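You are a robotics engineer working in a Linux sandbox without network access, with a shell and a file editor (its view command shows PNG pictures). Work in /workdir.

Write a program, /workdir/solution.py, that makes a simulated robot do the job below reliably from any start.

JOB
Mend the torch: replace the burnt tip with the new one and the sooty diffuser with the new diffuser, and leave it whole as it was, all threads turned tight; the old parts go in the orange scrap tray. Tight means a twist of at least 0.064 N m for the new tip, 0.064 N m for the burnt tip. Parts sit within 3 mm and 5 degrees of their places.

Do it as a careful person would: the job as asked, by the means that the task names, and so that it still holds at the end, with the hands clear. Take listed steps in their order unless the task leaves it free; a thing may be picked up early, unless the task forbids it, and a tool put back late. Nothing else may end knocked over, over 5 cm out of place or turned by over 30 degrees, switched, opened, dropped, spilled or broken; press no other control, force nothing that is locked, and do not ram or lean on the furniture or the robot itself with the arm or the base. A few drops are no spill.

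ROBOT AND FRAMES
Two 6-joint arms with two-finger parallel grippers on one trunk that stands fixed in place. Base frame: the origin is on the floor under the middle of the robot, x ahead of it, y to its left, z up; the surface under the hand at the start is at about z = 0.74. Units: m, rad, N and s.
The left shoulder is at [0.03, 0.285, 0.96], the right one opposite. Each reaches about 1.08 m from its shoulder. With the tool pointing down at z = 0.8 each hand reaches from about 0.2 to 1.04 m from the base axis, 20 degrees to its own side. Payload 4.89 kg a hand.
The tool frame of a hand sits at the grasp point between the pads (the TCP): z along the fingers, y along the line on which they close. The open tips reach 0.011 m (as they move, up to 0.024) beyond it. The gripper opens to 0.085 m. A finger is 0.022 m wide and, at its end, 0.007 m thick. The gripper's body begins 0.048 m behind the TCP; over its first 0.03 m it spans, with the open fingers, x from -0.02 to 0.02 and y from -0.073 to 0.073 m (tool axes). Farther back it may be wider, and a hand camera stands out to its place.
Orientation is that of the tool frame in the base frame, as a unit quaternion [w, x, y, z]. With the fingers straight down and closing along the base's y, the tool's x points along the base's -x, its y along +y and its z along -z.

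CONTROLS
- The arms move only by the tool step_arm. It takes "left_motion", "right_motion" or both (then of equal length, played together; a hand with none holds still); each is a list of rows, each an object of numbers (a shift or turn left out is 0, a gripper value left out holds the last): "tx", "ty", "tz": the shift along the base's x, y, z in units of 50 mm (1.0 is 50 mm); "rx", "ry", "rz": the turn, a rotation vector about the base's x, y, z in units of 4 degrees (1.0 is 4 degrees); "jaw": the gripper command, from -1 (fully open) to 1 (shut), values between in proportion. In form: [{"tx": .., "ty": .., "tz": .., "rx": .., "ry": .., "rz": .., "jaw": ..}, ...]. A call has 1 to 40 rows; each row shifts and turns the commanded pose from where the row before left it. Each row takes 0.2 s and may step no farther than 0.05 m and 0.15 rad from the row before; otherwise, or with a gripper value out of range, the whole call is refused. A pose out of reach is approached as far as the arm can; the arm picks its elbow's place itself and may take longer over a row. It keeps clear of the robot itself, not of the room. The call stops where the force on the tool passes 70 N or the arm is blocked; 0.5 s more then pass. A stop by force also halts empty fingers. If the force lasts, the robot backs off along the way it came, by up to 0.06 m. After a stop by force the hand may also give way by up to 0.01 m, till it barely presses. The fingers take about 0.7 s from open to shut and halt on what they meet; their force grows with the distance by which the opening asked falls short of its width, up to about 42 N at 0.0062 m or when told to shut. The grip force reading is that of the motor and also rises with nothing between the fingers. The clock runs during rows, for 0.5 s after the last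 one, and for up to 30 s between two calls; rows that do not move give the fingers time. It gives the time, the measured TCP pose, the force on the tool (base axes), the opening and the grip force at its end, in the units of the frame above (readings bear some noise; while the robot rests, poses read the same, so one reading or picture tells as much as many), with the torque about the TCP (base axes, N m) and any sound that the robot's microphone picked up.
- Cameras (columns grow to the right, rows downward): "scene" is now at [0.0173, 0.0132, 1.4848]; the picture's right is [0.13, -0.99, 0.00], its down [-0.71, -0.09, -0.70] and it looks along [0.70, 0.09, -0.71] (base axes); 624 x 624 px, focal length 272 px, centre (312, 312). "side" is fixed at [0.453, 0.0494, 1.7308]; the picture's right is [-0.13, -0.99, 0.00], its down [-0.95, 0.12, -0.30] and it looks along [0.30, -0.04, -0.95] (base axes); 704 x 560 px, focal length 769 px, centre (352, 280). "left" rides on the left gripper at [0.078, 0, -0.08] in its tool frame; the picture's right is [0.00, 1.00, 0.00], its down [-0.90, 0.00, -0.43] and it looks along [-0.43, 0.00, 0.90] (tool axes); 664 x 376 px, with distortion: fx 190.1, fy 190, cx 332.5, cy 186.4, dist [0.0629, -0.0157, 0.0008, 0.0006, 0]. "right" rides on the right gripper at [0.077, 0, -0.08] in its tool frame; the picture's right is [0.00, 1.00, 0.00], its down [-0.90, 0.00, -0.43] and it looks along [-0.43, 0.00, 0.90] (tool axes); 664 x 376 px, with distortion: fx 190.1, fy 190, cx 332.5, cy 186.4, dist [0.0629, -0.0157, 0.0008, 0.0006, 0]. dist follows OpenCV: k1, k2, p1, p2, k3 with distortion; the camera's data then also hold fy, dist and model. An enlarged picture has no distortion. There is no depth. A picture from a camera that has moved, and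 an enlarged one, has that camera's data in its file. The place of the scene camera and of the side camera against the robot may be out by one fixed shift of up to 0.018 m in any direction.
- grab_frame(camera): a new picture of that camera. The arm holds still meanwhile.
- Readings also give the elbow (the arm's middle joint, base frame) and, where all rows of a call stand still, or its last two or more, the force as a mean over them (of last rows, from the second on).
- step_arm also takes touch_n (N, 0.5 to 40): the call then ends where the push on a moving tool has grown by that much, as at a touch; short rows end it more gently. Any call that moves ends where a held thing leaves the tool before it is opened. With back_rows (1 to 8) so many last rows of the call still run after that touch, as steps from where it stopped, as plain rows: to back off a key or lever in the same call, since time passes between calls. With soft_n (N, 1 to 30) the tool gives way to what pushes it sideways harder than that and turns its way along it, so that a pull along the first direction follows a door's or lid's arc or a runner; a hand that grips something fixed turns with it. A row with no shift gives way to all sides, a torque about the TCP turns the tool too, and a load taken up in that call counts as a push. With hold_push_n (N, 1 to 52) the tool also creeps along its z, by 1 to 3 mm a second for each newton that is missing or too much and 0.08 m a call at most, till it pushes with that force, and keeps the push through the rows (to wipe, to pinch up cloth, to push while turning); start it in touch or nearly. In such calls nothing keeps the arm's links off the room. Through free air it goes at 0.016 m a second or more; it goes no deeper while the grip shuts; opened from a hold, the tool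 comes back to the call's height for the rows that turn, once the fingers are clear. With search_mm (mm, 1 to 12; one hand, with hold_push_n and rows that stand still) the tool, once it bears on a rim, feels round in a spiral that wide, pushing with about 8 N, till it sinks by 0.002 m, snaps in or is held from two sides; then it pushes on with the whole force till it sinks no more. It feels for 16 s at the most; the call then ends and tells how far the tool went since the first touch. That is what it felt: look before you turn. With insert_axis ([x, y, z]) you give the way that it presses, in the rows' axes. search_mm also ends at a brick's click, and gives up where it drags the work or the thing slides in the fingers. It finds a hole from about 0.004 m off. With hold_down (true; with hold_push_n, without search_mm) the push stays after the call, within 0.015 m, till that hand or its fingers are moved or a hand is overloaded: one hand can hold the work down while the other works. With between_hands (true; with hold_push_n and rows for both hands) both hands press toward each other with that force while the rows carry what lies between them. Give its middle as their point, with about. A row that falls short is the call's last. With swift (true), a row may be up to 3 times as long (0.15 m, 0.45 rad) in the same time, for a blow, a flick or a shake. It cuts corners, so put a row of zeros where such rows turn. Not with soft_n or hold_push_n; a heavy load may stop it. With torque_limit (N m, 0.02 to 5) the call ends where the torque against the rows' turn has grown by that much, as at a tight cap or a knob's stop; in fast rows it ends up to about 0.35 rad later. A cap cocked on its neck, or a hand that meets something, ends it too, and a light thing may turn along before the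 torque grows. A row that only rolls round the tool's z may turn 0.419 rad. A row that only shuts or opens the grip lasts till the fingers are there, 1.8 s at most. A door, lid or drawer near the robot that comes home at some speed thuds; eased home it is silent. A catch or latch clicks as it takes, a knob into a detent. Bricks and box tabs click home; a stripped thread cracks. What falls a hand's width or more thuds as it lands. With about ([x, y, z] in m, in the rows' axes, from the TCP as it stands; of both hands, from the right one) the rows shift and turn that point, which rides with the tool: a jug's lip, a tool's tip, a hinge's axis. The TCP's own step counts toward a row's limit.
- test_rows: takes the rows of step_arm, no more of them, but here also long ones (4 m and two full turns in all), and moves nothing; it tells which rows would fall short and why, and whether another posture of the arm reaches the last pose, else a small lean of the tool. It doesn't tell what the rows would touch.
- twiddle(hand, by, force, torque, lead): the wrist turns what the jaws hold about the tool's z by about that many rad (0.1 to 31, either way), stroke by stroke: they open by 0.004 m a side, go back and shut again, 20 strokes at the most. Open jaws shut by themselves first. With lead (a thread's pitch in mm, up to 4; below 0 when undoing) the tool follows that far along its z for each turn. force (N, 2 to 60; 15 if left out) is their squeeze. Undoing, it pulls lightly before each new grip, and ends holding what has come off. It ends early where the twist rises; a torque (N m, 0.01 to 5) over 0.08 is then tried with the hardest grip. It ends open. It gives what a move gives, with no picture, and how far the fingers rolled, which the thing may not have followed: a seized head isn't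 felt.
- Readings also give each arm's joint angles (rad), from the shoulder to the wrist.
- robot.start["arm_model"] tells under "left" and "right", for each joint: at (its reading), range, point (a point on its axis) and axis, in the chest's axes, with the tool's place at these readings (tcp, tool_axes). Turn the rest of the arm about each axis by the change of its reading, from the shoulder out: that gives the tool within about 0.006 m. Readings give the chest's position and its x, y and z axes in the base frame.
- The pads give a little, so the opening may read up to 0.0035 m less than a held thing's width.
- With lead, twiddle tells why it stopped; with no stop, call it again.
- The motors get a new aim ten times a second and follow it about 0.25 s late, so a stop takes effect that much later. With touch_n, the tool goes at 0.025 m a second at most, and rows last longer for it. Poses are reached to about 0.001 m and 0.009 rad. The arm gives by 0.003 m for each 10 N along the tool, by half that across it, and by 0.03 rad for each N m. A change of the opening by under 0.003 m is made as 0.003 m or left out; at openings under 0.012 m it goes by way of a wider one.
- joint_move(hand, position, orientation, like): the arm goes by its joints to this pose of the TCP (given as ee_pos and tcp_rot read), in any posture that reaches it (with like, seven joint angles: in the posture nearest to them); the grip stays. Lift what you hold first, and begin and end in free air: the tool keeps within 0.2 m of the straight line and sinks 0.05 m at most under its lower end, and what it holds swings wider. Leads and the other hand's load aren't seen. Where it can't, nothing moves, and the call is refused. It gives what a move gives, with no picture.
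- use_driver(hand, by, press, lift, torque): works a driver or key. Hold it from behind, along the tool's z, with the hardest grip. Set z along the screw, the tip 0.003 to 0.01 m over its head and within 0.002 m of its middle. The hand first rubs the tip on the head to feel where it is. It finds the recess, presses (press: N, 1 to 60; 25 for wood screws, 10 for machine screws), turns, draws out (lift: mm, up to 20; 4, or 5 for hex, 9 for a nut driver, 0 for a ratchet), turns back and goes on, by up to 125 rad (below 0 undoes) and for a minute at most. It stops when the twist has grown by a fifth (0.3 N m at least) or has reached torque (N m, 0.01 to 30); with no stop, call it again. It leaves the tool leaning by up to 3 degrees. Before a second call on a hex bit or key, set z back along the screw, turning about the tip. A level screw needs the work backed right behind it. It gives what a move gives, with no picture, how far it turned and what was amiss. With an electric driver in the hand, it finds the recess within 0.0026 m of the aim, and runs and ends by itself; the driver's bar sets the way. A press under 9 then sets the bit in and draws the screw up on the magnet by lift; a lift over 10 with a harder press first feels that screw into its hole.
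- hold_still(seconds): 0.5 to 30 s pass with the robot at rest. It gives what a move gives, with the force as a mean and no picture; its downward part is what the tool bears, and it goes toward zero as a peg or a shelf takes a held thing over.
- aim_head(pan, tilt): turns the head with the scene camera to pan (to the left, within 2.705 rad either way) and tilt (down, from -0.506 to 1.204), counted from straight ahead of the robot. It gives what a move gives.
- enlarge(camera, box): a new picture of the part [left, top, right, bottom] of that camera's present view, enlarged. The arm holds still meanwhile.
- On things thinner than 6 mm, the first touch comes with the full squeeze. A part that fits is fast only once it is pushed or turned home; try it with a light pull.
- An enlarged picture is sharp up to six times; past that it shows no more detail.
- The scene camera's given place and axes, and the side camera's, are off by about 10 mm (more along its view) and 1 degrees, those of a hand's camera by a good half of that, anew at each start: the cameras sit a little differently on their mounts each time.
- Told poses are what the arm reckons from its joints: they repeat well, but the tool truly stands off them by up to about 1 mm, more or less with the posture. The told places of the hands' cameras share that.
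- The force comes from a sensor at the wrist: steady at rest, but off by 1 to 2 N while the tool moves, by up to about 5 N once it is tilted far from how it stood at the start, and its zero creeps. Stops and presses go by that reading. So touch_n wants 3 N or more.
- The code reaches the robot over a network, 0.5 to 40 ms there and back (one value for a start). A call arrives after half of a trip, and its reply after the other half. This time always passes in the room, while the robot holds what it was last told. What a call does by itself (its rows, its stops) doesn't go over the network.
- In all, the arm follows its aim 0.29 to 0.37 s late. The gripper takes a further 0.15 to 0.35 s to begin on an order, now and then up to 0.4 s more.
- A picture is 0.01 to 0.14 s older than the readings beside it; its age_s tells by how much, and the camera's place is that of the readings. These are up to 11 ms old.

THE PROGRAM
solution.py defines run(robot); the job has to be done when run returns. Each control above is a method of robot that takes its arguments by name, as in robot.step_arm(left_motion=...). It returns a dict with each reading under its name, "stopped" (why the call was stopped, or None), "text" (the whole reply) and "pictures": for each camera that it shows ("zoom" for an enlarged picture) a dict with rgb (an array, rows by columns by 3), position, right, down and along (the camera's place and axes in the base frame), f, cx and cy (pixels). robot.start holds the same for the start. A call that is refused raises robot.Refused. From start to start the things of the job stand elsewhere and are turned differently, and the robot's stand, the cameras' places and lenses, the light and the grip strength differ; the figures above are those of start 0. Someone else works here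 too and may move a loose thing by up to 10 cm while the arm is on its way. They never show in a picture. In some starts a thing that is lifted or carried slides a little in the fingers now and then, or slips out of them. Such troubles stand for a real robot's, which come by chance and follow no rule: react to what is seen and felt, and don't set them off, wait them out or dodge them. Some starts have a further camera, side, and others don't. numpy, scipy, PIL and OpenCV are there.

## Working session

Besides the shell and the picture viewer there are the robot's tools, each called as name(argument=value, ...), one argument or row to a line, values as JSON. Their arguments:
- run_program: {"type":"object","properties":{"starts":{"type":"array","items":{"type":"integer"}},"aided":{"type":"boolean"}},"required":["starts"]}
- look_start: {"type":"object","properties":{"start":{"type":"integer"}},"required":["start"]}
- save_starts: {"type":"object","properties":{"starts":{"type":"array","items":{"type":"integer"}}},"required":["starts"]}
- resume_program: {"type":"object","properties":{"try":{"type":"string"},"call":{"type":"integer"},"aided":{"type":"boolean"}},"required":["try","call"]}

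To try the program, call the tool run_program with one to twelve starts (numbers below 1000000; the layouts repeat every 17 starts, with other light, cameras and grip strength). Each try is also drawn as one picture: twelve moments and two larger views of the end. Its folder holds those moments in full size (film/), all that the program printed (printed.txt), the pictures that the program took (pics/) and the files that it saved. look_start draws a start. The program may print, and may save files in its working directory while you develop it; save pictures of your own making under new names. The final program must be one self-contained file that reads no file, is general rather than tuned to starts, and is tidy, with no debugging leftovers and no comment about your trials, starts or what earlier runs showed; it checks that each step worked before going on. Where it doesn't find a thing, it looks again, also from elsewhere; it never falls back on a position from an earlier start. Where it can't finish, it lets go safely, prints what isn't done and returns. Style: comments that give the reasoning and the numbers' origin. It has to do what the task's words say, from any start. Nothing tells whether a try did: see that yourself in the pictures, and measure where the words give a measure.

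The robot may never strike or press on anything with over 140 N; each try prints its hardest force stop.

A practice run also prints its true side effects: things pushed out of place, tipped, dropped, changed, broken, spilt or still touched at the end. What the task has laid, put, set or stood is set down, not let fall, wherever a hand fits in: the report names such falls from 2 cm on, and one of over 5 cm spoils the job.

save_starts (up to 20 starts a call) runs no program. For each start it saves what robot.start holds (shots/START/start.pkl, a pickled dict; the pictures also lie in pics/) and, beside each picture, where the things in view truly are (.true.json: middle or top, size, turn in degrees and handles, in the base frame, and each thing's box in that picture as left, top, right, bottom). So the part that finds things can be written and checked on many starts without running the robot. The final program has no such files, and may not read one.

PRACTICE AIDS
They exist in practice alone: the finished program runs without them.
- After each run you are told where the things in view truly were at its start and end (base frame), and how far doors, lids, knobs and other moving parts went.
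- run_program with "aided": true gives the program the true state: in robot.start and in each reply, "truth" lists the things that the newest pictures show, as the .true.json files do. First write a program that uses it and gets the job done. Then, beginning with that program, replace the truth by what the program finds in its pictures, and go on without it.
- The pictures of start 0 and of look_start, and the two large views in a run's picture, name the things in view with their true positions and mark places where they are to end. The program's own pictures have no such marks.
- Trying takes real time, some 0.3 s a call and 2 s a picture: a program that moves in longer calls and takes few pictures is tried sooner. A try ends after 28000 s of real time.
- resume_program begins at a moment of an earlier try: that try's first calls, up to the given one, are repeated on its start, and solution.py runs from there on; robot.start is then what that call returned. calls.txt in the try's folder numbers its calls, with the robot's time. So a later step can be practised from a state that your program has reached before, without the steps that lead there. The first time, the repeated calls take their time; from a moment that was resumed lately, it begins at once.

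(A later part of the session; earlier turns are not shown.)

```bash
cd /workdir/dev && cat src/5_job.py; cat x4.py; cat ed.py
```

```text
# ----------------------------------------------------------------------------- job

PITCH = 1.25 * MM           # the tip's thread is M8
TIGHT = 0.064               # N m, from the task
TWIST_NOISE = 0.01          # N m; the wrist's sensor reads in such steps
PUSH_FIT = 26.0             # N; push fits take 24 N at most


class Job:
    """The steps of the repair.  Each may be begun again after a setback."""

    def __init__(self, robot):
        self.robot = robot
        self.bench = Bench()
        self.places = self.bench.places
        self.lost_at = {}           # part: where it left the fingers
        self.arms = [Arm(robot, side) for side in ("left", "right")]
        self.arm = self.arms[1]

    # Getting about.

    def travel(self, goal):
        corners = self.bench.route(self.arm, goal)
        if not corners:
            raise Setback("there is no clear way for the arm")
        self.arm.move(*corners)

    def hover(self, point, height, roll=0.0):
        """Bring the hand that high over the table, as near the point as it reaches."""
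        self.travel(self.arm.within_reach(self.arm.upright(at_height(point, self.bench.table_z + height), roll)))
        if not self.arm.held:
            self.arm.set_fingers(OPEN)

    def overview(self, point, roll=0.0, zoom=1.0):
        self.hover(point, 0.22, roll)
        return self.arm.look(at_height(point, self.bench.table_z), zoom)

    def park(self, arm):
        """Beside the trunk, where the arm hides nothing from the head."""
        goal = Pose((0.3, np.sign(arm.base[1]) * 0.62, 1.1), tool_axes(0))
        arm.move(*(self.places and self.bench.route(arm, goal) or [goal]))

    # Finding the fixed things.

    def survey(self):
        bench = self.bench
        for arm in self.arms:
            self.park(arm)
        head, torch, leaflet = self.look_round()
        self.places.update({TORCH: torch, PLATE: torch, NOZZLE: seated(torch, NOZZLE), LEAFLET: leaflet})
        # The hand on the nozzle's side of the bracket does the work.
        self.arm = min(self.arms, key=lambda arm: length(arm.base - torch @ (-0.1, 0, 0)))
        short_of_torch = torch.p - 0.06 * level(self.arm.ahead(torch.p))
        self.hover(short_of_torch, 0.27)
        view = self.arm.look(torch.p, 1)
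        torch = find_torch([head, view], bench.table_z)
        if not torch:
            raise Setback("the hand's camera does not show the torch")
        self.places.update({TORCH: torch, PLATE: torch, NOZZLE: seated(torch, NOZZLE)})

        axis = at_height(self.gauge_nozzle(), bench.table_z)
        view = self.overview(short_of_torch)
        plate = max((Fit([view], PLATE, Pose(axis, turn(yaw * DEG * UP) @ torch.R), 0, (0, 0, 10 * DEG), reach=0)
                     for yaw in (-20, -10, 0, 10, 20)), key=Fit.merit)
        shown("plate", plate)  # DEV
        torch = plate.pose
        # The head's camera is off by much the same for everything near the torch.
        slip = torch @ BRACKET_MIDDLE - find_bracket(head, bench.table_z)
        self.places.update({TORCH: torch, PLATE: torch, LEAFLET: leaflet.shifted(slip)})
        self.places.update({part: seated(torch, part) for part in (NOZZLE, BURNT_TIP, SOOTY_DIFFUSER)})
        for shape in (TRAY, BLOCK):
            near, far = (find_oblong(v, shape, bench.table_z) for v in (view, head))
            if near or far:
                self.places[shape] = near or far.shifted(slip)
        if TRAY not in self.places:
            self.find_tray()
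        log("SURVEY", {s.name: (p.p, round(bearing(p.R[:, 0]) / DEG)) for s, p in self.places.items()}, self.places[LEAFLET] @ (0.0965, 0, 0))  # DEV

    def look_round(self):
        """Turn the head till it sees the torch and the leaflet."""
        for pan, tilt in itertools.product((0, 0.5, -0.5), (0.8, 0.65)):
            self.robot.aim_head(pan=pan, tilt=tilt)
            height, width = self.robot.start["pictures"]["scene"]["rgb"].shape[:2]
            middle = [width // 6, height // 6, 5 * width // 6, 5 * height // 6]
            head = View(self.robot.enlarge(camera="scene", box=middle)["pictures"]["zoom"], Camera())
            torch, leaflet = find_torch([head], self.bench.table_z), find_leaflet(head, self.bench.table_z)
            if torch and leaflet:
                return head, torch, leaflet
        raise Setback("the torch is not in sight")

    def gauge_nozzle(self):
        """Find the torch's axis and height, and with them how the hand's camera sits.

        The camera may be 7 mm off its told place.  That error turns with the wrist and
        the nozzle does not, so pictures from all round tell the two apart.  The height
        comes from a touch on the nozzle's rim.
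        """
        arm, nozzle = self.arm, self.places[NOZZLE]
        top = NOZZLE.seat + NOZZLE.length
        self.hover(nozzle.p, top + 45 * MM)
        nozzle = Fit([arm.look(nozzle.p, 2)], NOZZLE, nozzle, (20 * MM, 20 * MM, 0), reach=35 * MM).pose
        self.places[NOZZLE] = nozzle
        views = []
        for roll in (-120 * DEG, 120 * DEG, 0):
            self.hover(nozzle.p, top + 33 * MM, roll)
            views.append(arm.look(nozzle.p + 8 * MM * UP, 3.5))
        for side in (-1, 1):        # pictures off the middle show how the camera is turned
            self.hover(nozzle.p + 70 * MM * level(arm.ahead(nozzle.p) + side * 120 * DEG), top + (55 + 20 * side) * MM)
            views.append(arm.look(nozzle.p + 8 * MM * UP, 3.5))
        fit = Fit(views, NOZZLE, nozzle, (20 * MM, 20 * MM, 5 * MM), reach=20 * MM, calibrate=True)
        shown("cal", fit)  # DEV
        if not fit.is_good():
            raise Setback("the nozzle does not look as it should")

        self.places[NOZZLE] = fit.pose
        self.travel(arm.upright(fit.pose @ -NOZZLE.foot + (FINGERTIP + 14 * MM) * UP))
        arm.set_fingers(14 * MM)                            # both fingertips over the rim
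        if not arm.feel(-24 * MM * UP, step=1.2 * MM):
            raise Setback("the fingers did not meet the nozzle")
        self.bench.table_z = arm.pose.p[2] - FINGERTIP - top
        arm.move(arm.aim.shifted(15 * MM * UP))
        guess = Pose(at_height(fit.pose.p, self.bench.table_z + top - NOZZLE.length / 2))
        fit = Fit(views, NOZZLE, guess, (20 * MM, 20 * MM, 0), reach=5 * MM, calibrate=True)
        shown("cal2", fit); log("table", self.bench.table_z, "mount", arm.camera.mount[:3] * 1e3, arm.camera.mount[3:] / DEG)  # DEV
        arm.camera.calibrated, self.places[NOZZLE] = True, fit.pose
        return fit.pose.p

    # Finding the loose things.

    def stations(self, first):
        """Points to look down on, and the roll for it: that one, then ever farther round
        the torch, facing it so as to see behind it."""
        torch = self.places[TORCH].p
        ahead = self.arm.ahead(torch)
        yield first, 0.0
        for distance, angles in ((0.15, (-90, 90, 180)), (0.38, (-80, -130, 180, 130, 80))):
            for angle in angles:
                yield torch + distance * level(ahead + angle * DEG), wrap(angle * DEG + np.pi)

    def views_round(self, first, zoom):
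        for point, roll in self.stations(first):
            goal = self.arm.within_reach(self.arm.upright(at_height(point, self.bench.table_z + 0.22), roll))
            if self.bench.route(self.arm, goal):
                yield self.overview(point, roll, zoom)

    def find_tray(self):
        """Look where the tray is now.  What stands in it has gone with it."""
        before = self.places.get(TRAY)
        for view in self.views_round((before or self.places[TORCH]).p, 1):
            tray = find_oblong(view, TRAY, self.bench.table_z)
            if tray:
                if before:
                    tray = tray if tray.R[:, 0] @ before.R[:, 0] > 0 else Pose(tray.p, turn(np.pi * UP) @ tray.R)
                    for part in (BURNT_TIP, SOOTY_DIFFUSER):
                        if part in self.places and self.bench.in_tray(self.places[part].p):
                            self.places[part] = tray @ before.inverse() @ self.places[part]
                log("TRAY", tray.p, round(bearing(tray.R[:, 0]) / DEG))  # DEV
                self.places[TRAY] = tray
                return tray
        raise Setback("the tray is not in sight")

    def find(self, part):
        """Look where the part is now: first where it was last, then all round."""
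        last = self.places.pop(part, None)
        hint = last or self.lost_at.get(part)
        log("FIND", part.name, hint and hint.p)  # DEV
        pose = None
        if hint and self.bench.on_torch(hint):
            pose = self.find_on_torch(part)
        elif last:
            pose = self.locate(part, last.p)
        if not pose:
            self.lost_at[part] = hint
            pose = self.search(part, (hint or self.places[TORCH]).p)
        self.places[part] = pose
        return pose

    def find_on_torch(self, part):
        """The part's pose if it is on the torch's axis, home or not; else None."""
        home = seated(self.places[TORCH], part)
        for rolls in ((75, 0), (-100, -30)):
            views = []
            for roll in rolls:
                self.hover(home.p, 0.21, roll * DEG)
                views.append(self.arm.look(home.p + 8 * MM * UP, zoom_for(part)))
            fit = fit_sliding(views, part, home, range(-2, int((part.entry - part.seat) / MM) + 2))
            shown("ontorch", fit, guess=(home.p, home.R))  # DEV
            if fit.is_good():
                return fit.pose
        return None

    def search(self, part, first):
        refuted = []
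        for view in self.views_round(first, 1):
            self.bench.hide_others(view, part)
            log("sightings", self.bench.sightings(view, part))  # DEV
            for point in self.bench.sightings(view, part)[:4]:
                if sum(length(point - other) < 15 * MM for other in refuted) < 2:
                    pose = self.locate(part, point)
                    if pose:
                        return pose
                    refuted.append(point)
        raise Setback("the %s is nowhere in sight" % part.name)

    def locate(self, part, point):
        """The part's pose from two close pictures, or None if it is not at that point."""
        floors, views, fit = self.bench.floors(point), [], None
        for viewpoint in self.bench.viewpoints(self.arm, part, point):
            if not self.bench.route(self.arm, viewpoint):
                return None
            self.travel(viewpoint)
            self.arm.set_fingers(OPEN)
            views.append(self.arm.look(point, zoom_for(part)))
            self.bench.hide_others(views[-1], part)
            fit = fit_resting(views, part, point, floors)
            shown("locate%d" % len(views), fit, point=point, floors=floors)  # DEV
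            if fit.merit() < 1.0:       # nothing like it: spare the second picture
                return None
        if not fit or not fit.is_good() or fit.is_twin():
            return None
        # The floor's height is known better than two pictures give it.
        gap = min(((fit.pose @ part.skin)[:, 2].min() - floor for floor in floors), key=abs)
        return fit.pose.shifted(-gap * UP) if gap < 4 * MM else fit.pose

    # Taking and putting.

    def pick_up(self, part):
        """Take the part from where it has just been found."""
        arm, pose = self.arm, self.places[part]
        if self.bench.on_torch(pose):
            return self.take_off(part)
        heights = (pose @ part.skin)[:, 2]
        rise = np.ptp(heights) + 12 * MM
        but = [part, PLATE] if heights.min() > self.bench.table_z + PLATE_TOP - 2 * MM else [part]
        for (grasp, across), spare in itertools.product(grasps(arm, part, pose), (20 * MM, 7 * MM)):
            corners = self.bench.approach(arm, grasp, min(across + spare, OPEN), rise, but)
            if corners and not self.bench.is_hidden(pose.p, (corners[-1] @ arm.eye).p, part):
                break
        else:
            raise Setback("the hand cannot get at the " + part.name)
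        log("GRASP", part.name, grasp.p, np.array(arm.angles(grasp)) / DEG, across, spare)  # DEV
        arm.set_fingers(across + spare)
        self.travel(corners[-1])
        arm.settle(corners[-1])
        # It may have been moved, or have rolled on, while the arm was on its way.
        view = arm.look(pose.p, zoom_for(part))
        self.bench.hide_others(view, part)
        fit = Fit([view], part, pose, MM, reach=0)
        shown("hover", fit)  # DEV
        if fit.score < 0.3 or length(fit.pose.p - pose.p) > 2.5 * MM:
            raise Setback("the %s has moved" % part.name)
        if arm.feel(-rise * UP, step=4 * MM):
            if arm.pose.p[2] > grasp.p[2] + 3 * MM:
                raise Setback("the fingers met something beside the " + part.name)
            arm.move(arm.aim.shifted(MM * UP))              # that was the table
        arm.take(part, pose, across)
        del self.places[part]
        arm.move(arm.aim.shifted(rise * UP), step=15 * MM)

    def grip_on_torch(self, part):
        """Bring the open fingers down round a part on the torch."""
        arm, torch = self.arm, self.places[TORCH]
        pose = Pose(at_height(torch.p, self.places[part].p[2]))
        grasp = arm.upright(pose @ part.foot + (part.bare + FINGERTIP) * UP)
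        rise = part.length - part.bare + 14 * MM
        self.travel(grasp.shifted(rise * UP))
        arm.set_fingers(2 * part.radius + 14 * MM)
        if arm.feel(-rise * UP, step=5 * MM, force=6):
            raise Setback("the fingers met something beside the " + part.name)
        arm.settle(grasp)
        return pose

    def take_off(self, part):
        arm = self.arm
        pose = self.grip_on_torch(part)
        if part in (BURNT_TIP, NEW_TIP):
            start = arm.pose
            if "come off" not in arm.twiddle(-PITCH):
                raise Setback("the %s does not come off its thread" % part.name)
            pose = pose.shifted(arm.pose.p - start.p)
        arm.take(part, pose, 2 * part.radius)
        del self.places[part]
        # Only the nozzle is a push fit; the others should not hold at all.
        way = part.entry + 12 * MM - (pose @ part.foot - self.places[TORCH].p)[2]
        if arm.feel(way * UP, step=3 * MM, force=3 * TOUCH + PUSH_FIT * (part is NOZZLE)):
            self.places[part] = arm.let_go()
            raise Setback("the %s sticks" % part.name)

    def put_down(self, spots):
        """Lower the held part on to the first of the spots that has room, and leave it there."""
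        arm, part = self.arm, self.arm.held
        rise = 36 * MM                                      # over the tray's rim
        for rest in resting_poses(arm, spots):
            corners = self.bench.approach(arm, rest, arm.width + 12 * MM, rise)
            if corners:
                break
        else:
            raise Setback("there is no room to put the %s down" % part.name)
        log("PUT", part.name, rest.p, np.array(arm.angles(rest)) / DEG)  # DEV
< truncated lines 300-329 >
...se
        over = self.places[TORCH] @ ((part.entry + 25 * MM) * UP)

        def is_straight(in_hand):
            return in_hand.axis[2] < -np.cos(2.5 * DEG) and abs(in_hand.p[0]) < 1.5 * MM

        for _ in range(5):
            if not arm.held:
                self.pick_up(part)
            if is_straight(arm.in_hand):
                self.travel(arm.within_reach(arm.upright(over + (arm.in_hand @ part.foot)[2] * UP)))
                seen = self.look_at_grip()
                if seen and is_straight(seen):
                    arm.in_hand = seen
                    return
                if doubted:     # a fresh grip looks no better, so leave it to the touch
                    return
                doubted = True
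            self.set_aside()
            self.find(part)
        raise Setback("the %s does not sit straight in the fingers" % part.name)

    def raised(self):
        """How far the held part is above its seat."""
        return (self.arm.pose @ self.arm.in_hand).p[2] - seated(self.places[TORCH], self.arm.held).p[2]

    def insert(self, part, bears_at, snags_at):
        """Lower the part on to the torch till it bears that far above its seat.  At
        `snags_at` is the lowest ledge on which it can hang instead."""
        arm = self.arm
        self.bring_over_torch(part)
        mouth = self.places[TORCH] @ ((part.entry + 3 * MM) * UP)
        arm.move(arm.aim.shifted(mouth - arm.pose @ arm.in_hand @ part.foot))
        arm.settle(arm.pose.shifted(mouth - arm.pose @ arm.in_hand @ part.foot))
        log("AIM", (arm.pose @ arm.in_hand @ part.foot - mouth) * 1e3)  # DEV
        arm.feel(-(self.raised() + 3 * MM) * UP, step=1.2 * MM)
        log("INSERT", part.name, "raised", self.raised() * 1e3, (arm.pose @ arm.in_hand @ part.foot - mouth)[:2] * 1e3)  # DEV
        for _ in range(2):
            if self.raised() > bears_at + (snags_at - bears_at) / 4:
                arm.feel_round()
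                log("SEARCHED", part.name, "raised", self.raised() * 1e3, (arm.pose @ arm.in_hand @ part.foot - mouth)[:2] * 1e3)  # DEV
        if self.raised() > (bears_at + snags_at) / 2:
            raise Setback("the %s does not go on" % part.name)

    def is_home(self, part):
        """The task allows 3 mm and 5 degrees; the pictures are good to a third of that."""
        pose = self.find(part)
        log("HOME?", part.name, (pose.p - seated(self.places[TORCH], part).p) * 1e3, pose.axis)  # DEV
        return (length(pose.p - seated(self.places[TORCH], part).p) < 2 * MM
                and pose.axis[2] > np.cos(3.3 * DEG))

    def is_in_tray(self, part):
        self.find_tray()
        return self.bench.in_tray(self.find(part).p)

    def withdraw(self, part):
        """Leave a part on the torch and see that it is home."""
        if self.arm.held:
            self.places[part] = self.arm.let_go()
        self.arm.move(self.arm.aim.shifted((part.length - part.bare + 12 * MM) * UP), step=15 * MM)
        if not self.is_home(part):
            raise Setback("the %s is not home" % part.name)

    def tighten(self):
        """Turn the tip on to its seat with the hardest grip; gives the twist that it bears.

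        The twist builds up over the thread's last 30 degrees and twiddle stops somewhere
        on that slope, so 48 degrees more are sure to reach the seat.  There the pads slip
        at 0.1 to 0.2 N m, which spares the thread, as a torque wrench would.
        """
        arm = self.arm

        def twist_after(angle):
            arm.follow([Pose(arm.aim.p, turn(-angle * UP) @ arm.aim.R)] * 2)
            return arm.twist

        zero = np.mean([twist_after(0) for _ in range(3)])
        arm.set_fingers(0)
        twists = [twist_after(4 * DEG) - zero for _ in range(12)]
        log("PROOF", zero, np.round(twists, 2), arm.heard)  # DEV
        arm.set_fingers(arm.width + 10 * MM)
        return np.mean(twists[-5:])

    # The steps.

    def find_spares(self):
        """Make sure of the new parts before anything is taken apart."""
        self.find(NEW_TIP)
        self.find(NEW_DIFFUSER)

    def remove(self, part):
        """Take a part off the torch, unless it has already come off and fallen beside it."""
        if self.arm.held:
            return
        pose = self.find_on_torch(part)
        if pose:
            self.places[part] = pose
        if part in self.places and self.bench.on_torch(self.places[part]):
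            self.take_off(part)

    def remove_nozzle(self):
        self.remove(NOZZLE)
        if self.arm.held:
            self.set_aside()
        else:
            self.find(NOZZLE)

    def discard(self, part):
        if not self.arm.held:
            if self.is_in_tray(part):
                return
            self.pick_up(part)
        spots = self.find_tray() @ lattice((20, -20, 0, 35, -35), (0, 12, -12), [TRAY_FLOOR / MM])
        self.put_down([spot for spot in spots if self.bench.room(np.array([[*spot, 22 * MM]])) > 0])
        if not self.is_in_tray(part):
            raise Setback("the %s is not in the tray" % part.name)

    def fit_diffuser(self):
        if self.arm.held or not self.is_home(NEW_DIFFUSER):
            self.insert(NEW_DIFFUSER, bears_at=0, snags_at=12 * MM)     # the post has a step
            self.withdraw(NEW_DIFFUSER)

    def fit_tip(self):
        arm = self.arm
        if arm.held or not self.is_home(NEW_TIP):
            self.insert(NEW_TIP, bears_at=4.5 * MM, snags_at=9 * MM)    # half the stub is plain
            arm.held, self.places[NEW_TIP] = None, seated(self.places[TORCH], NEW_TIP)
        else:
            self.grip_on_torch(NEW_TIP)
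        twist = self.tighten() if arm.twiddle(PITCH, torque=1.5 * TIGHT) else 0.0
        self.withdraw(NEW_TIP)
        if twist < TIGHT + TWIST_NOISE:
            raise Setback("the new tip bore a twist of only %.3f N m" % twist)
        print("The new tip bore a twist of %.2f N m." % twist)

    def fit_nozzle(self):
        arm = self.arm
        if arm.held or not self.is_home(NOZZLE):
            self.insert(NOZZLE, bears_at=12 * MM, snags_at=37 * MM)     # on the diffuser's rim
        else:
            arm.take(NOZZLE, self.grip_on_torch(NOZZLE), 2 * NOZZLE.radius)
        if not arm.feel(-25 * MM * UP, step=1.5 * MM, force=PUSH_FIT):
            raise Setback("the nozzle met no seat")
        log("PRESSED", self.raised() * 1e3, self.arm.heard)  # DEV
        self.withdraw(NOZZLE)

    def recover(self):
        """Get the hand up into free air, whatever it was doing."""
        arm = self.arm
        if not arm.held:
            arm.set_fingers(arm.width + 10 * MM)
        rise = self.bench.table_z + 0.22 - arm.aim.p[2]
        if rise > 0 and arm.feel(arm.within_reach(arm.aim.shifted(rise * UP)).p - arm.aim.p, 5 * MM, PUSH_FIT):
            raise Setback("the hand is caught")

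    def attempt(self, step):
        """Do a step, up to six times over.  Gives None, or the last setback."""
        setback = None
        for _ in range(6):
            try:
                if setback:
                    self.recover()
                step()
                return None
            except (Setback, self.robot.Refused, ValueError, cv2.error) as error:   # or an odd picture
                log("SETBACK", error, "" if isinstance(error, Setback) else __import__("traceback").format_exc())  # DEV
                setback = error
                if isinstance(error, Slipped):
                    self.lost_at[error.part] = Pose(error.point)
        return setback

    def free_hand(self):
        """Put down whatever a failed step has left in the hand."""
        self.recover()
        if self.arm.held:
            self.set_aside()


def run(robot):
    job = Job(robot)
    # What each step is for, the step, and whether the later ones depend on it.
    steps = [("find the torch", job.survey, True),
             ("find the new parts", job.find_spares, True),
             ("pull the nozzle off", job.remove_nozzle, True),
             ("unscrew the burnt tip", lambda: job.remove(BURNT_TIP), True),
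             ("put the burnt tip in the tray", lambda: job.discard(BURNT_TIP), False),
             ("lift the sooty diffuser off", lambda: job.remove(SOOTY_DIFFUSER), True),
             ("put the sooty diffuser in the tray", lambda: job.discard(SOOTY_DIFFUSER), False),
             ("slip the new diffuser on", job.fit_diffuser, True),
             ("screw the new tip in", job.fit_tip, True),
             ("press the nozzle on", job.fit_nozzle, True)]
    undone, is_stuck = [], False
    for purpose, step, is_needed in steps:
        if is_stuck:
            undone.append(purpose)
            continue
        log("STEP", purpose)  # DEV
        setback = job.attempt(step)
        if setback:
            undone.append("%s (%s)" % (purpose, setback))
            is_stuck = job.attempt(job.free_hand) or is_needed
    if job.attempt(lambda: job.park(job.arm)):
        undone.append("take the hand away")
    print("Not done: %s." % "; ".join(undone) if undone else "The torch is mended and the old parts are in the tray.")
# experiment: forced slips at random moments of the carrying
_follow=Arm.follow; _take=Arm.take; _X={"left":None,"n":{}, "rng":None}
def take(self,part,*a):
    _take(self,part,*a)
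    if _X["rng"] is None: _X["rng"]=np.random.default_rng(int(self.robot.start["pictures"]["scene"]["rgb"].sum()))
    g=_X["rng"]; n=_X["n"].get(part,0)
    _X["left"]=g.uniform(0.01,0.40) if g.random()<(0.9,0.3,0)[min(n,2)] else None
def follow(self,poses,**o):
    if self.held and _X["left"] is not None:
        d=np.cumsum([length(b.p-a.p) for a,b in zip([self.aim]+poses,poses)])
        if d[-1]>_X["left"] and np.argmax(d>_X["left"])<34:
            k=int(np.argmax(d>_X["left"])); _X["left"]=None; _X["n"][self.held]=_X["n"].get(self.held,0)+1
            poses=(poses+poses[-1:]*3)[:k+3]; rows=self.rows(poses); rows[max(k-1,0)]["jaw"]=float(1-2*(self.width+0.010)/OPEN)
            log("XX DROP",self.held.name,poses[k].p)
            self.robot.step_arm(**{self.side+"_motion":rows},**o)
            r=self.robot.step_arm(**{self.side+"_motion":[{"jaw":1}]}); self.aim=poses[-1]; self.read(r)
            raise Setback("XX caught again")
        _X["left"]-=d[-1]
    return _follow(self,poses,**o)
Arm.follow=follow; Arm.take=take
def sub(f,a,b,n=1):
    p='/workdir/dev/src/'+f; s=open(p).read()
    assert s.count(a)>=1 and (n==0 or s.count(a)==n),(f,s.count(a),a)
    open(p,'w').write(s.replace(a,b))
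def between(f,a,b,new):
    p='/workdir/dev/src/'+f; s=open(p).read()
    assert s.count(a)==1,(f,s.count(a),a)
    i=s.index(a); j=s.index(b,i+1) if b else len(s)
    open(p,'w').write(s[:i]+new+s[j:])
S,V,A,B,J='1_shapes.py','2_vision.py','3_arm.py','4_bench.py','5_job.py'
```

```bash
cd /workdir/dev && sed -n 283,345p src/5_job.py; sed -n 110,185p src/2_vision.py; cat src/0_dev.py src/9_dev.py; cat lg stats.py
```

```text
        # Only the nozzle is a push fit; the others should not hold at all.
        way = part.entry + 12 * MM - (pose @ part.foot - self.places[TORCH].p)[2]
        if arm.feel(way * UP, step=3 * MM, force=3 * TOUCH + PUSH_FIT * (part is NOZZLE)):
            self.places[part] = arm.let_go()
            raise Setback("the %s sticks" % part.name)

    def put_down(self, spots):
        """Lower the held part on to the first of the spots that has room, and leave it there."""
        arm, part = self.arm, self.arm.held
        rise = 36 * MM                                      # over the tray's rim
        for rest in resting_poses(arm, spots):
            corners = self.bench.approach(arm, rest, arm.width + 12 * MM, rise)
            if corners:
                break
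        else:
            raise Setback("there is no room to put the %s down" % part.name)
        log("PUT", part.name, rest.p, np.array(arm.angles(rest)) / DEG)  # DEV
        arm.move(*corners)
        if (arm.feel(-20 * MM * UP, step=4 * MM) or not arm.feel(-(16 * MM + part.length / 2) * UP, step=1.2 * MM)):
            raise Setback("the %s did not touch down where it should" % part.name)
        arm.move(arm.aim.shifted(0.5 * MM * UP))            # a part under a push would spring away
        self.places[part] = arm.let_go()
        arm.move(arm.within_reach(arm.aim.shifted((part.length + 5 * MM) * UP)), step=15 * MM)

    def set_aside(self):
        """Put the held part on a bare patch of the table, between the torch and the robot."""
        torch = self.places[TORCH].p
        middle = torch - 0.19 * level(self.arm.ahead(torch))
        view = self.overview(middle)
        grid = np.array([(x, y, 0) for x in np.linspace(-1, 1, 21) for y in np.linspace(-1, 1, 21)])
        grid = grid[np.argsort(length(grid))][:np.sum(length(grid) <= 1)]
        bare = cv2.blur(view.table() * view.usable, (3, 3))
        self.put_down([spot for spot in middle + 0.25 * grid
                       if view.sample(bare, view.project(spot + 60 * MM * grid)).min() > 0.4][:30])

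    def look_at_grip(self):
        """The held part's pose in the tool's frame, or None if it cannot be made out.  It
        may have slid, and the fingers have a millimetre of play."""
        arm, part = self.arm, self.arm.held
        expected = arm.pose @ Pose(arm.in_hand.p, turn([0, np.pi + standing_tilt(arm), 0]))
        fit = fit_sliding([arm.look(expected.p, zoom_for(part, 0.13))], part, expected, range(-16, 5))
        shown("inhand", fit, guess=(expected.p, expected.R)); seen = arm.pose.inverse() @ fit.pose; log("INHAND", part.name, "exp", arm.in_hand.p * 1e3, arm.in_hand.axis, "seen", seen.p * 1e3, seen.axis, "foot diff", (seen @ part.foot - arm.in_hand @ part.foot) * 1e3)  # DEV
        return arm.pose.inverse() @ fit.pose if fit.is_good() else None

    def bring_over_torch(self, part):
        """Fetch the part, regripping it on the table till it sits along the tool's axis."""
        arm, doubted = self.arm, False
        over = self.places[TORCH] @ ((part.entry + 25 * MM) * UP)

        def is_straight(in_hand):
            return in_hand.axis[2] < -np.cos(2.5 * DEG) and abs(in_hand.p[0]) < 1.5 * MM

        for _ in range(5):
            if not arm.held:
                self.pick_up(part)
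            if is_straight(arm.in_hand):
                self.travel(arm.within_reach(arm.upright(over + (arm.in_hand @ part.foot)[2] * UP)))
                seen = self.look_at_grip()
                if seen and is_straight(seen):
                    arm.in_hand = seen
                    return
                if doubted:     # a fresh grip looks no better, so leave it to the touch
                    return
        return mask

    def ignore(self, pieces, margin):
        """Leave out what these convex pieces cover, and `margin` pixels around."""
        self.usable &= 1 - cv2.dilate(self.silhouette(pieces), disc(margin))


def zoom_for(part, distance=0.17):
    """The enlargement that shows a part with some 30 mm around it from that distance."""
    return 2 * distance / (part.length + 55 * MM)


def disc(radius):
    return cv2.getStructuringElement(cv2.MORPH_ELLIPSE, (2 * int(radius) + 1,) * 2)


def blobs(likeness, smallest):
    """The patches of a likeness as masks, the largest first."""
    mask = cv2.morphologyEx(np.uint8(likeness > 0.5), cv2.MORPH_CLOSE, disc(1))
    _, labels, stats, _ = cv2.connectedComponentsWithStats(mask)
    areas = stats[1:, cv2.CC_STAT_AREA]
    return (np.uint8(labels == i + 1) for i in np.argsort(-areas) if areas[i] >= smallest)


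def pixels_of(mask):
    return np.argwhere(mask)[:, ::-1]


def around(mask, width):
    return cv2.dilate(mask, disc(width)) > mask


def open_mouths(view, shape, pose):
    """The mouths of the bore that the camera looks into."""
    toward_eye = unit(pose.inverse() @ view.pose().p)
    return [mouth for mouth in shape.mouths if toward_eye[2] * np.sign(mouth[0, 2]) > 0.3]


def match(view, likeness, shape, pose, reach):
    """Slide the shape's silhouette up to `reach` pixels.  Gives the best score and its
    shift; the score is 1 if the colour fills the silhouette and ends at its border."""
    pixels = [view.project(pose @ piece) for piece in shape.pieces]
    rim = int(np.clip(2 * MM * view.scale(pose.p), 2, 10))
    corner = np.int32(np.vstack(pixels).min(axis=0)) - rim - 1
    size = np.int32(np.vstack(pixels).max(axis=0)) + rim + 2 - corner
    if size.max() > 2 * max(likeness.shape):
        return 0.0, np.zeros(2)
    inside = np.zeros(size[::-1], np.uint8)
    for piece in pixels:
        cv2.fillConvexPoly(inside, cv2.convexHull(np.int32((piece - corner).round())), 1)
    outside = around(inside, rim)
    for mouth in open_mouths(view, shape, pose):
        cv2.fillConvexPoly(inside, np.int32((view.project(pose @ mouth) - corner).round()), 0)
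    template = np.float32(inside / max(inside.sum(), 1) - 0.8 * outside / outside.sum())
    window = cv2.warpAffine(likeness, np.column_stack([np.eye(2), reach - corner]),
                            tuple(size + 2 * reach), flags=cv2.INTER_NEAREST)
    _, score, _, best = cv2.minMaxLoc(cv2.matchTemplate(window, template, cv2.TM_CCORR))
    return score, np.array(best) - reach


def outline(view, shape, pose):
    """Points along the edges that the view shows: in the shape's frame, as pixels, their
    normals in the picture (away from the material), and whether they border the bore."""
    loops = [(piece, False) for piece in shape.pieces]
    loops += [(mouth, True) for mouth in open_mouths(view, shape, pose)]
    hulls = [cv2.convexHull(np.float32(view.project(pose @ piece))) for piece in shape.pieces]
    found = []
    for number, (points, is_mouth) in enumerate(loops):
        pixels = view.project(pose @ points)
        order = cv2.convexHull(np.float32(pixels), returnPoints=False)[:, 0]
        order = np.append(order, order[0])
        sides = np.diff(pixels[order], axis=0)
        run = np.append(0, np.cumsum(length(sides)))
        stops = np.arange(0, run[-1], min(5, run[-1] / 24) + 1e-6)
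        points = np.column_stack([np.interp(stops, run, c) for c in points[order].T])
        spots = view.project(pose @ points)
import builtins as _b, pickle as _pk, time as _time  # DEV
_LOG = {"t": 0, "truth": {}, "n": 0, "calls": 0, "fits": []}  # DEV
def log(*a):  # DEV
    np.set_printoptions(precision=4, suppress=True, linewidth=200)  # DEV
    with open("log.txt", "a") as f: _b.print("[%6.1f #%d]" % (_LOG["t"], _LOG["calls"]), *a, file=f)  # DEV
def trace(arm, reply):  # DEV
    _LOG["t"] = reply.get("time", _LOG["t"])  # DEV
    t = reply.get("truth")  # DEV
    if isinstance(t, dict): t = t.get("things", t)  # DEV
    for x in t or []:  # DEV
        if "centre" in x: _LOG["truth"][x["name"]] = x  # DEV
    if arm is None: return  # DEV
    extra = [l for l in reply.get("text", "").split("\n") if l and not l.startswith(("left_", "right_", "time", "chest", "head", "right joints allow", "left joints allow"))]  # DEV
    extra = " | ".join(extra).replace("the force on the tool changed by as much as was asked; the commanded pose now lies on the row's line, as far along as the tool got", "TOUCH")  # DEV
    a = getattr(arm, "aim", arm.pose)  # DEV
    log("   .", arm.side[0], arm.pose.p, "yaw %.0f tilt %.1f" % ((bearing(arm.pose.R[:, 1]) - np.pi / 2) / DEG, np.arctan2(-arm.pose.R[2, 0], -arm.pose.R[2, 2]) / DEG), "err", ((arm.pose.p - a.p) * 1e3).round(1), "%.1f" % (length(turn_between(a.R, arm.pose.R)) / DEG), "w %.1f" % (arm.width * 1e3), "F", arm.force.round(1), "Tz", arm.twist, "q7 %.2f" % reply[arm.side + "_joint angles"][6], extra[:300])  # DEV
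def overlay(view, shape, pose, like=False):  # DEV
    im = np.ascontiguousarray(view.picture["rgb"][:, :, ::-1])  # DEV
    if like: im = cv2.cvtColor(np.uint8(view.likeness(shape) * 255), cv2.COLOR_GRAY2BGR)  # DEV
    im[view.usable == 0] = im[view.usable == 0] // 2 + np.uint8([40, 0, 40])  # DEV
    for s in outline(view, shape, pose)[1]:  # DEV
        x, y = np.int32(s.round())  # DEV
        if 0 <= x < im.shape[1] and 0 <= y < im.shape[0]: im[y, x] = (0, 255, 0)  # DEV
    return im  # DEV
def shown(tag, fit, **k):  # DEV
    _LOG["n"] += 1  # DEV
    t = _LOG["truth"].get({"nozzle": "torch nozzle", "tray": "orange scrap tray"}.get(fit.shape.name, fit.shape.name))  # DEV
    log("FIT", _LOG["n"], tag, fit.shape.name, fit.pose.p, "axis", fit.pose.axis.round(3), "score %.2f sharp %.2f" % (fit.score, fit.sharp), "moved", (fit.values[:3] * 1e3).round(1), (fit.values[3:6] / DEG).round(1), *(["vs truth", ((fit.pose.p - t["centre"]) * 1e3).round(1)] if t else []))  # DEV
    cv2.imwrite("fit%02d_%s.jpg" % (_LOG["n"], tag), np.hstack([overlay(v, fit.shape, fit.pose) for v in fit.views]), [1, 92])  # DEV
    _pk.dump(dict(k, tag=tag, part=fit.shape.name, truth=t, p=fit.pose.p, axis=fit.pose.axis, score=fit.score, sharp=fit.sharp, cam=vars(fit.camera), views=[(dict(v.picture, rgb=cv2.imencode(".png", v.picture["rgb"])[1]), cv2.imencode(".png", v.usable)[1]) for v in fit.views]), open("fit%02d_%s.pkl" % (_LOG["n"], tag), "wb"))  # DEV
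    return fit  # DEV
_run = run  # DEV
class _Count:  # DEV
    def __init__(s, r): s._r = r; s.start = r.start; s.Refused = r.Refused  # DEV
    def __getattr__(s, n):  # DEV
        def f(**k):  # DEV
            _LOG["calls"] += 1  # DEV
            return getattr(s._r, n)(**k)  # DEV
        return f  # DEV
def run(robot):  # DEV
    t0 = _time.process_time()  # DEV
    _run(_Count(robot))  # DEV
    print("sim %.0f s, cpu %.0f s, calls %d" % (_LOG["t"], _time.process_time() - t0, _LOG["calls"]))  # DEV
    print("".join(l for l in open("log.txt") if "SETBACK" in l)[-900:])  # DEV
#!/bin/bash
# lg run from to : log lines for calls
awk -F'[#\\]]' -v a=$2 -v b=$3 '$2>=a && $2<=b' /workdir/runs/$1/log.txt | grep -v '] locate' | sed -E 's/([0-9]\.[0-9]{4})[0-9]+/\1/g; s/ +/ /g; s/\[ /[/g; s/; the commanded pose is now the measured one//' | cut -c1-${4:-210}
import sys,re,glob,collections,numpy as np
D=collections.defaultdict(list)
for pat in sys.argv[1:]:
  for f in glob.glob(f'/workdir/runs/{pat}*/log.txt'):
    for l in open(f):
        m=re.search(r'FIT (\d+) (\w+) ([a-z ]+) \[.*score (-?[\d.]+) sharp ([\d.]+)',l)
        if m: D[m[2],m[3]].append((float(m[4]),float(m[5]),f.split('/')[-2].replace('_start',':')+'/'+m[1]))
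for k,v in sorted(D.items()):
    a=np.array([x[:2] for x in v]); v.sort(key=lambda x:x[0]+2*x[1])
    print(*k,len(v),'med %.2f %.2f'%tuple(np.median(a,0)),'worst',' '.join('%.2f,%.2f@%s'%x for x in v[:4]))
```

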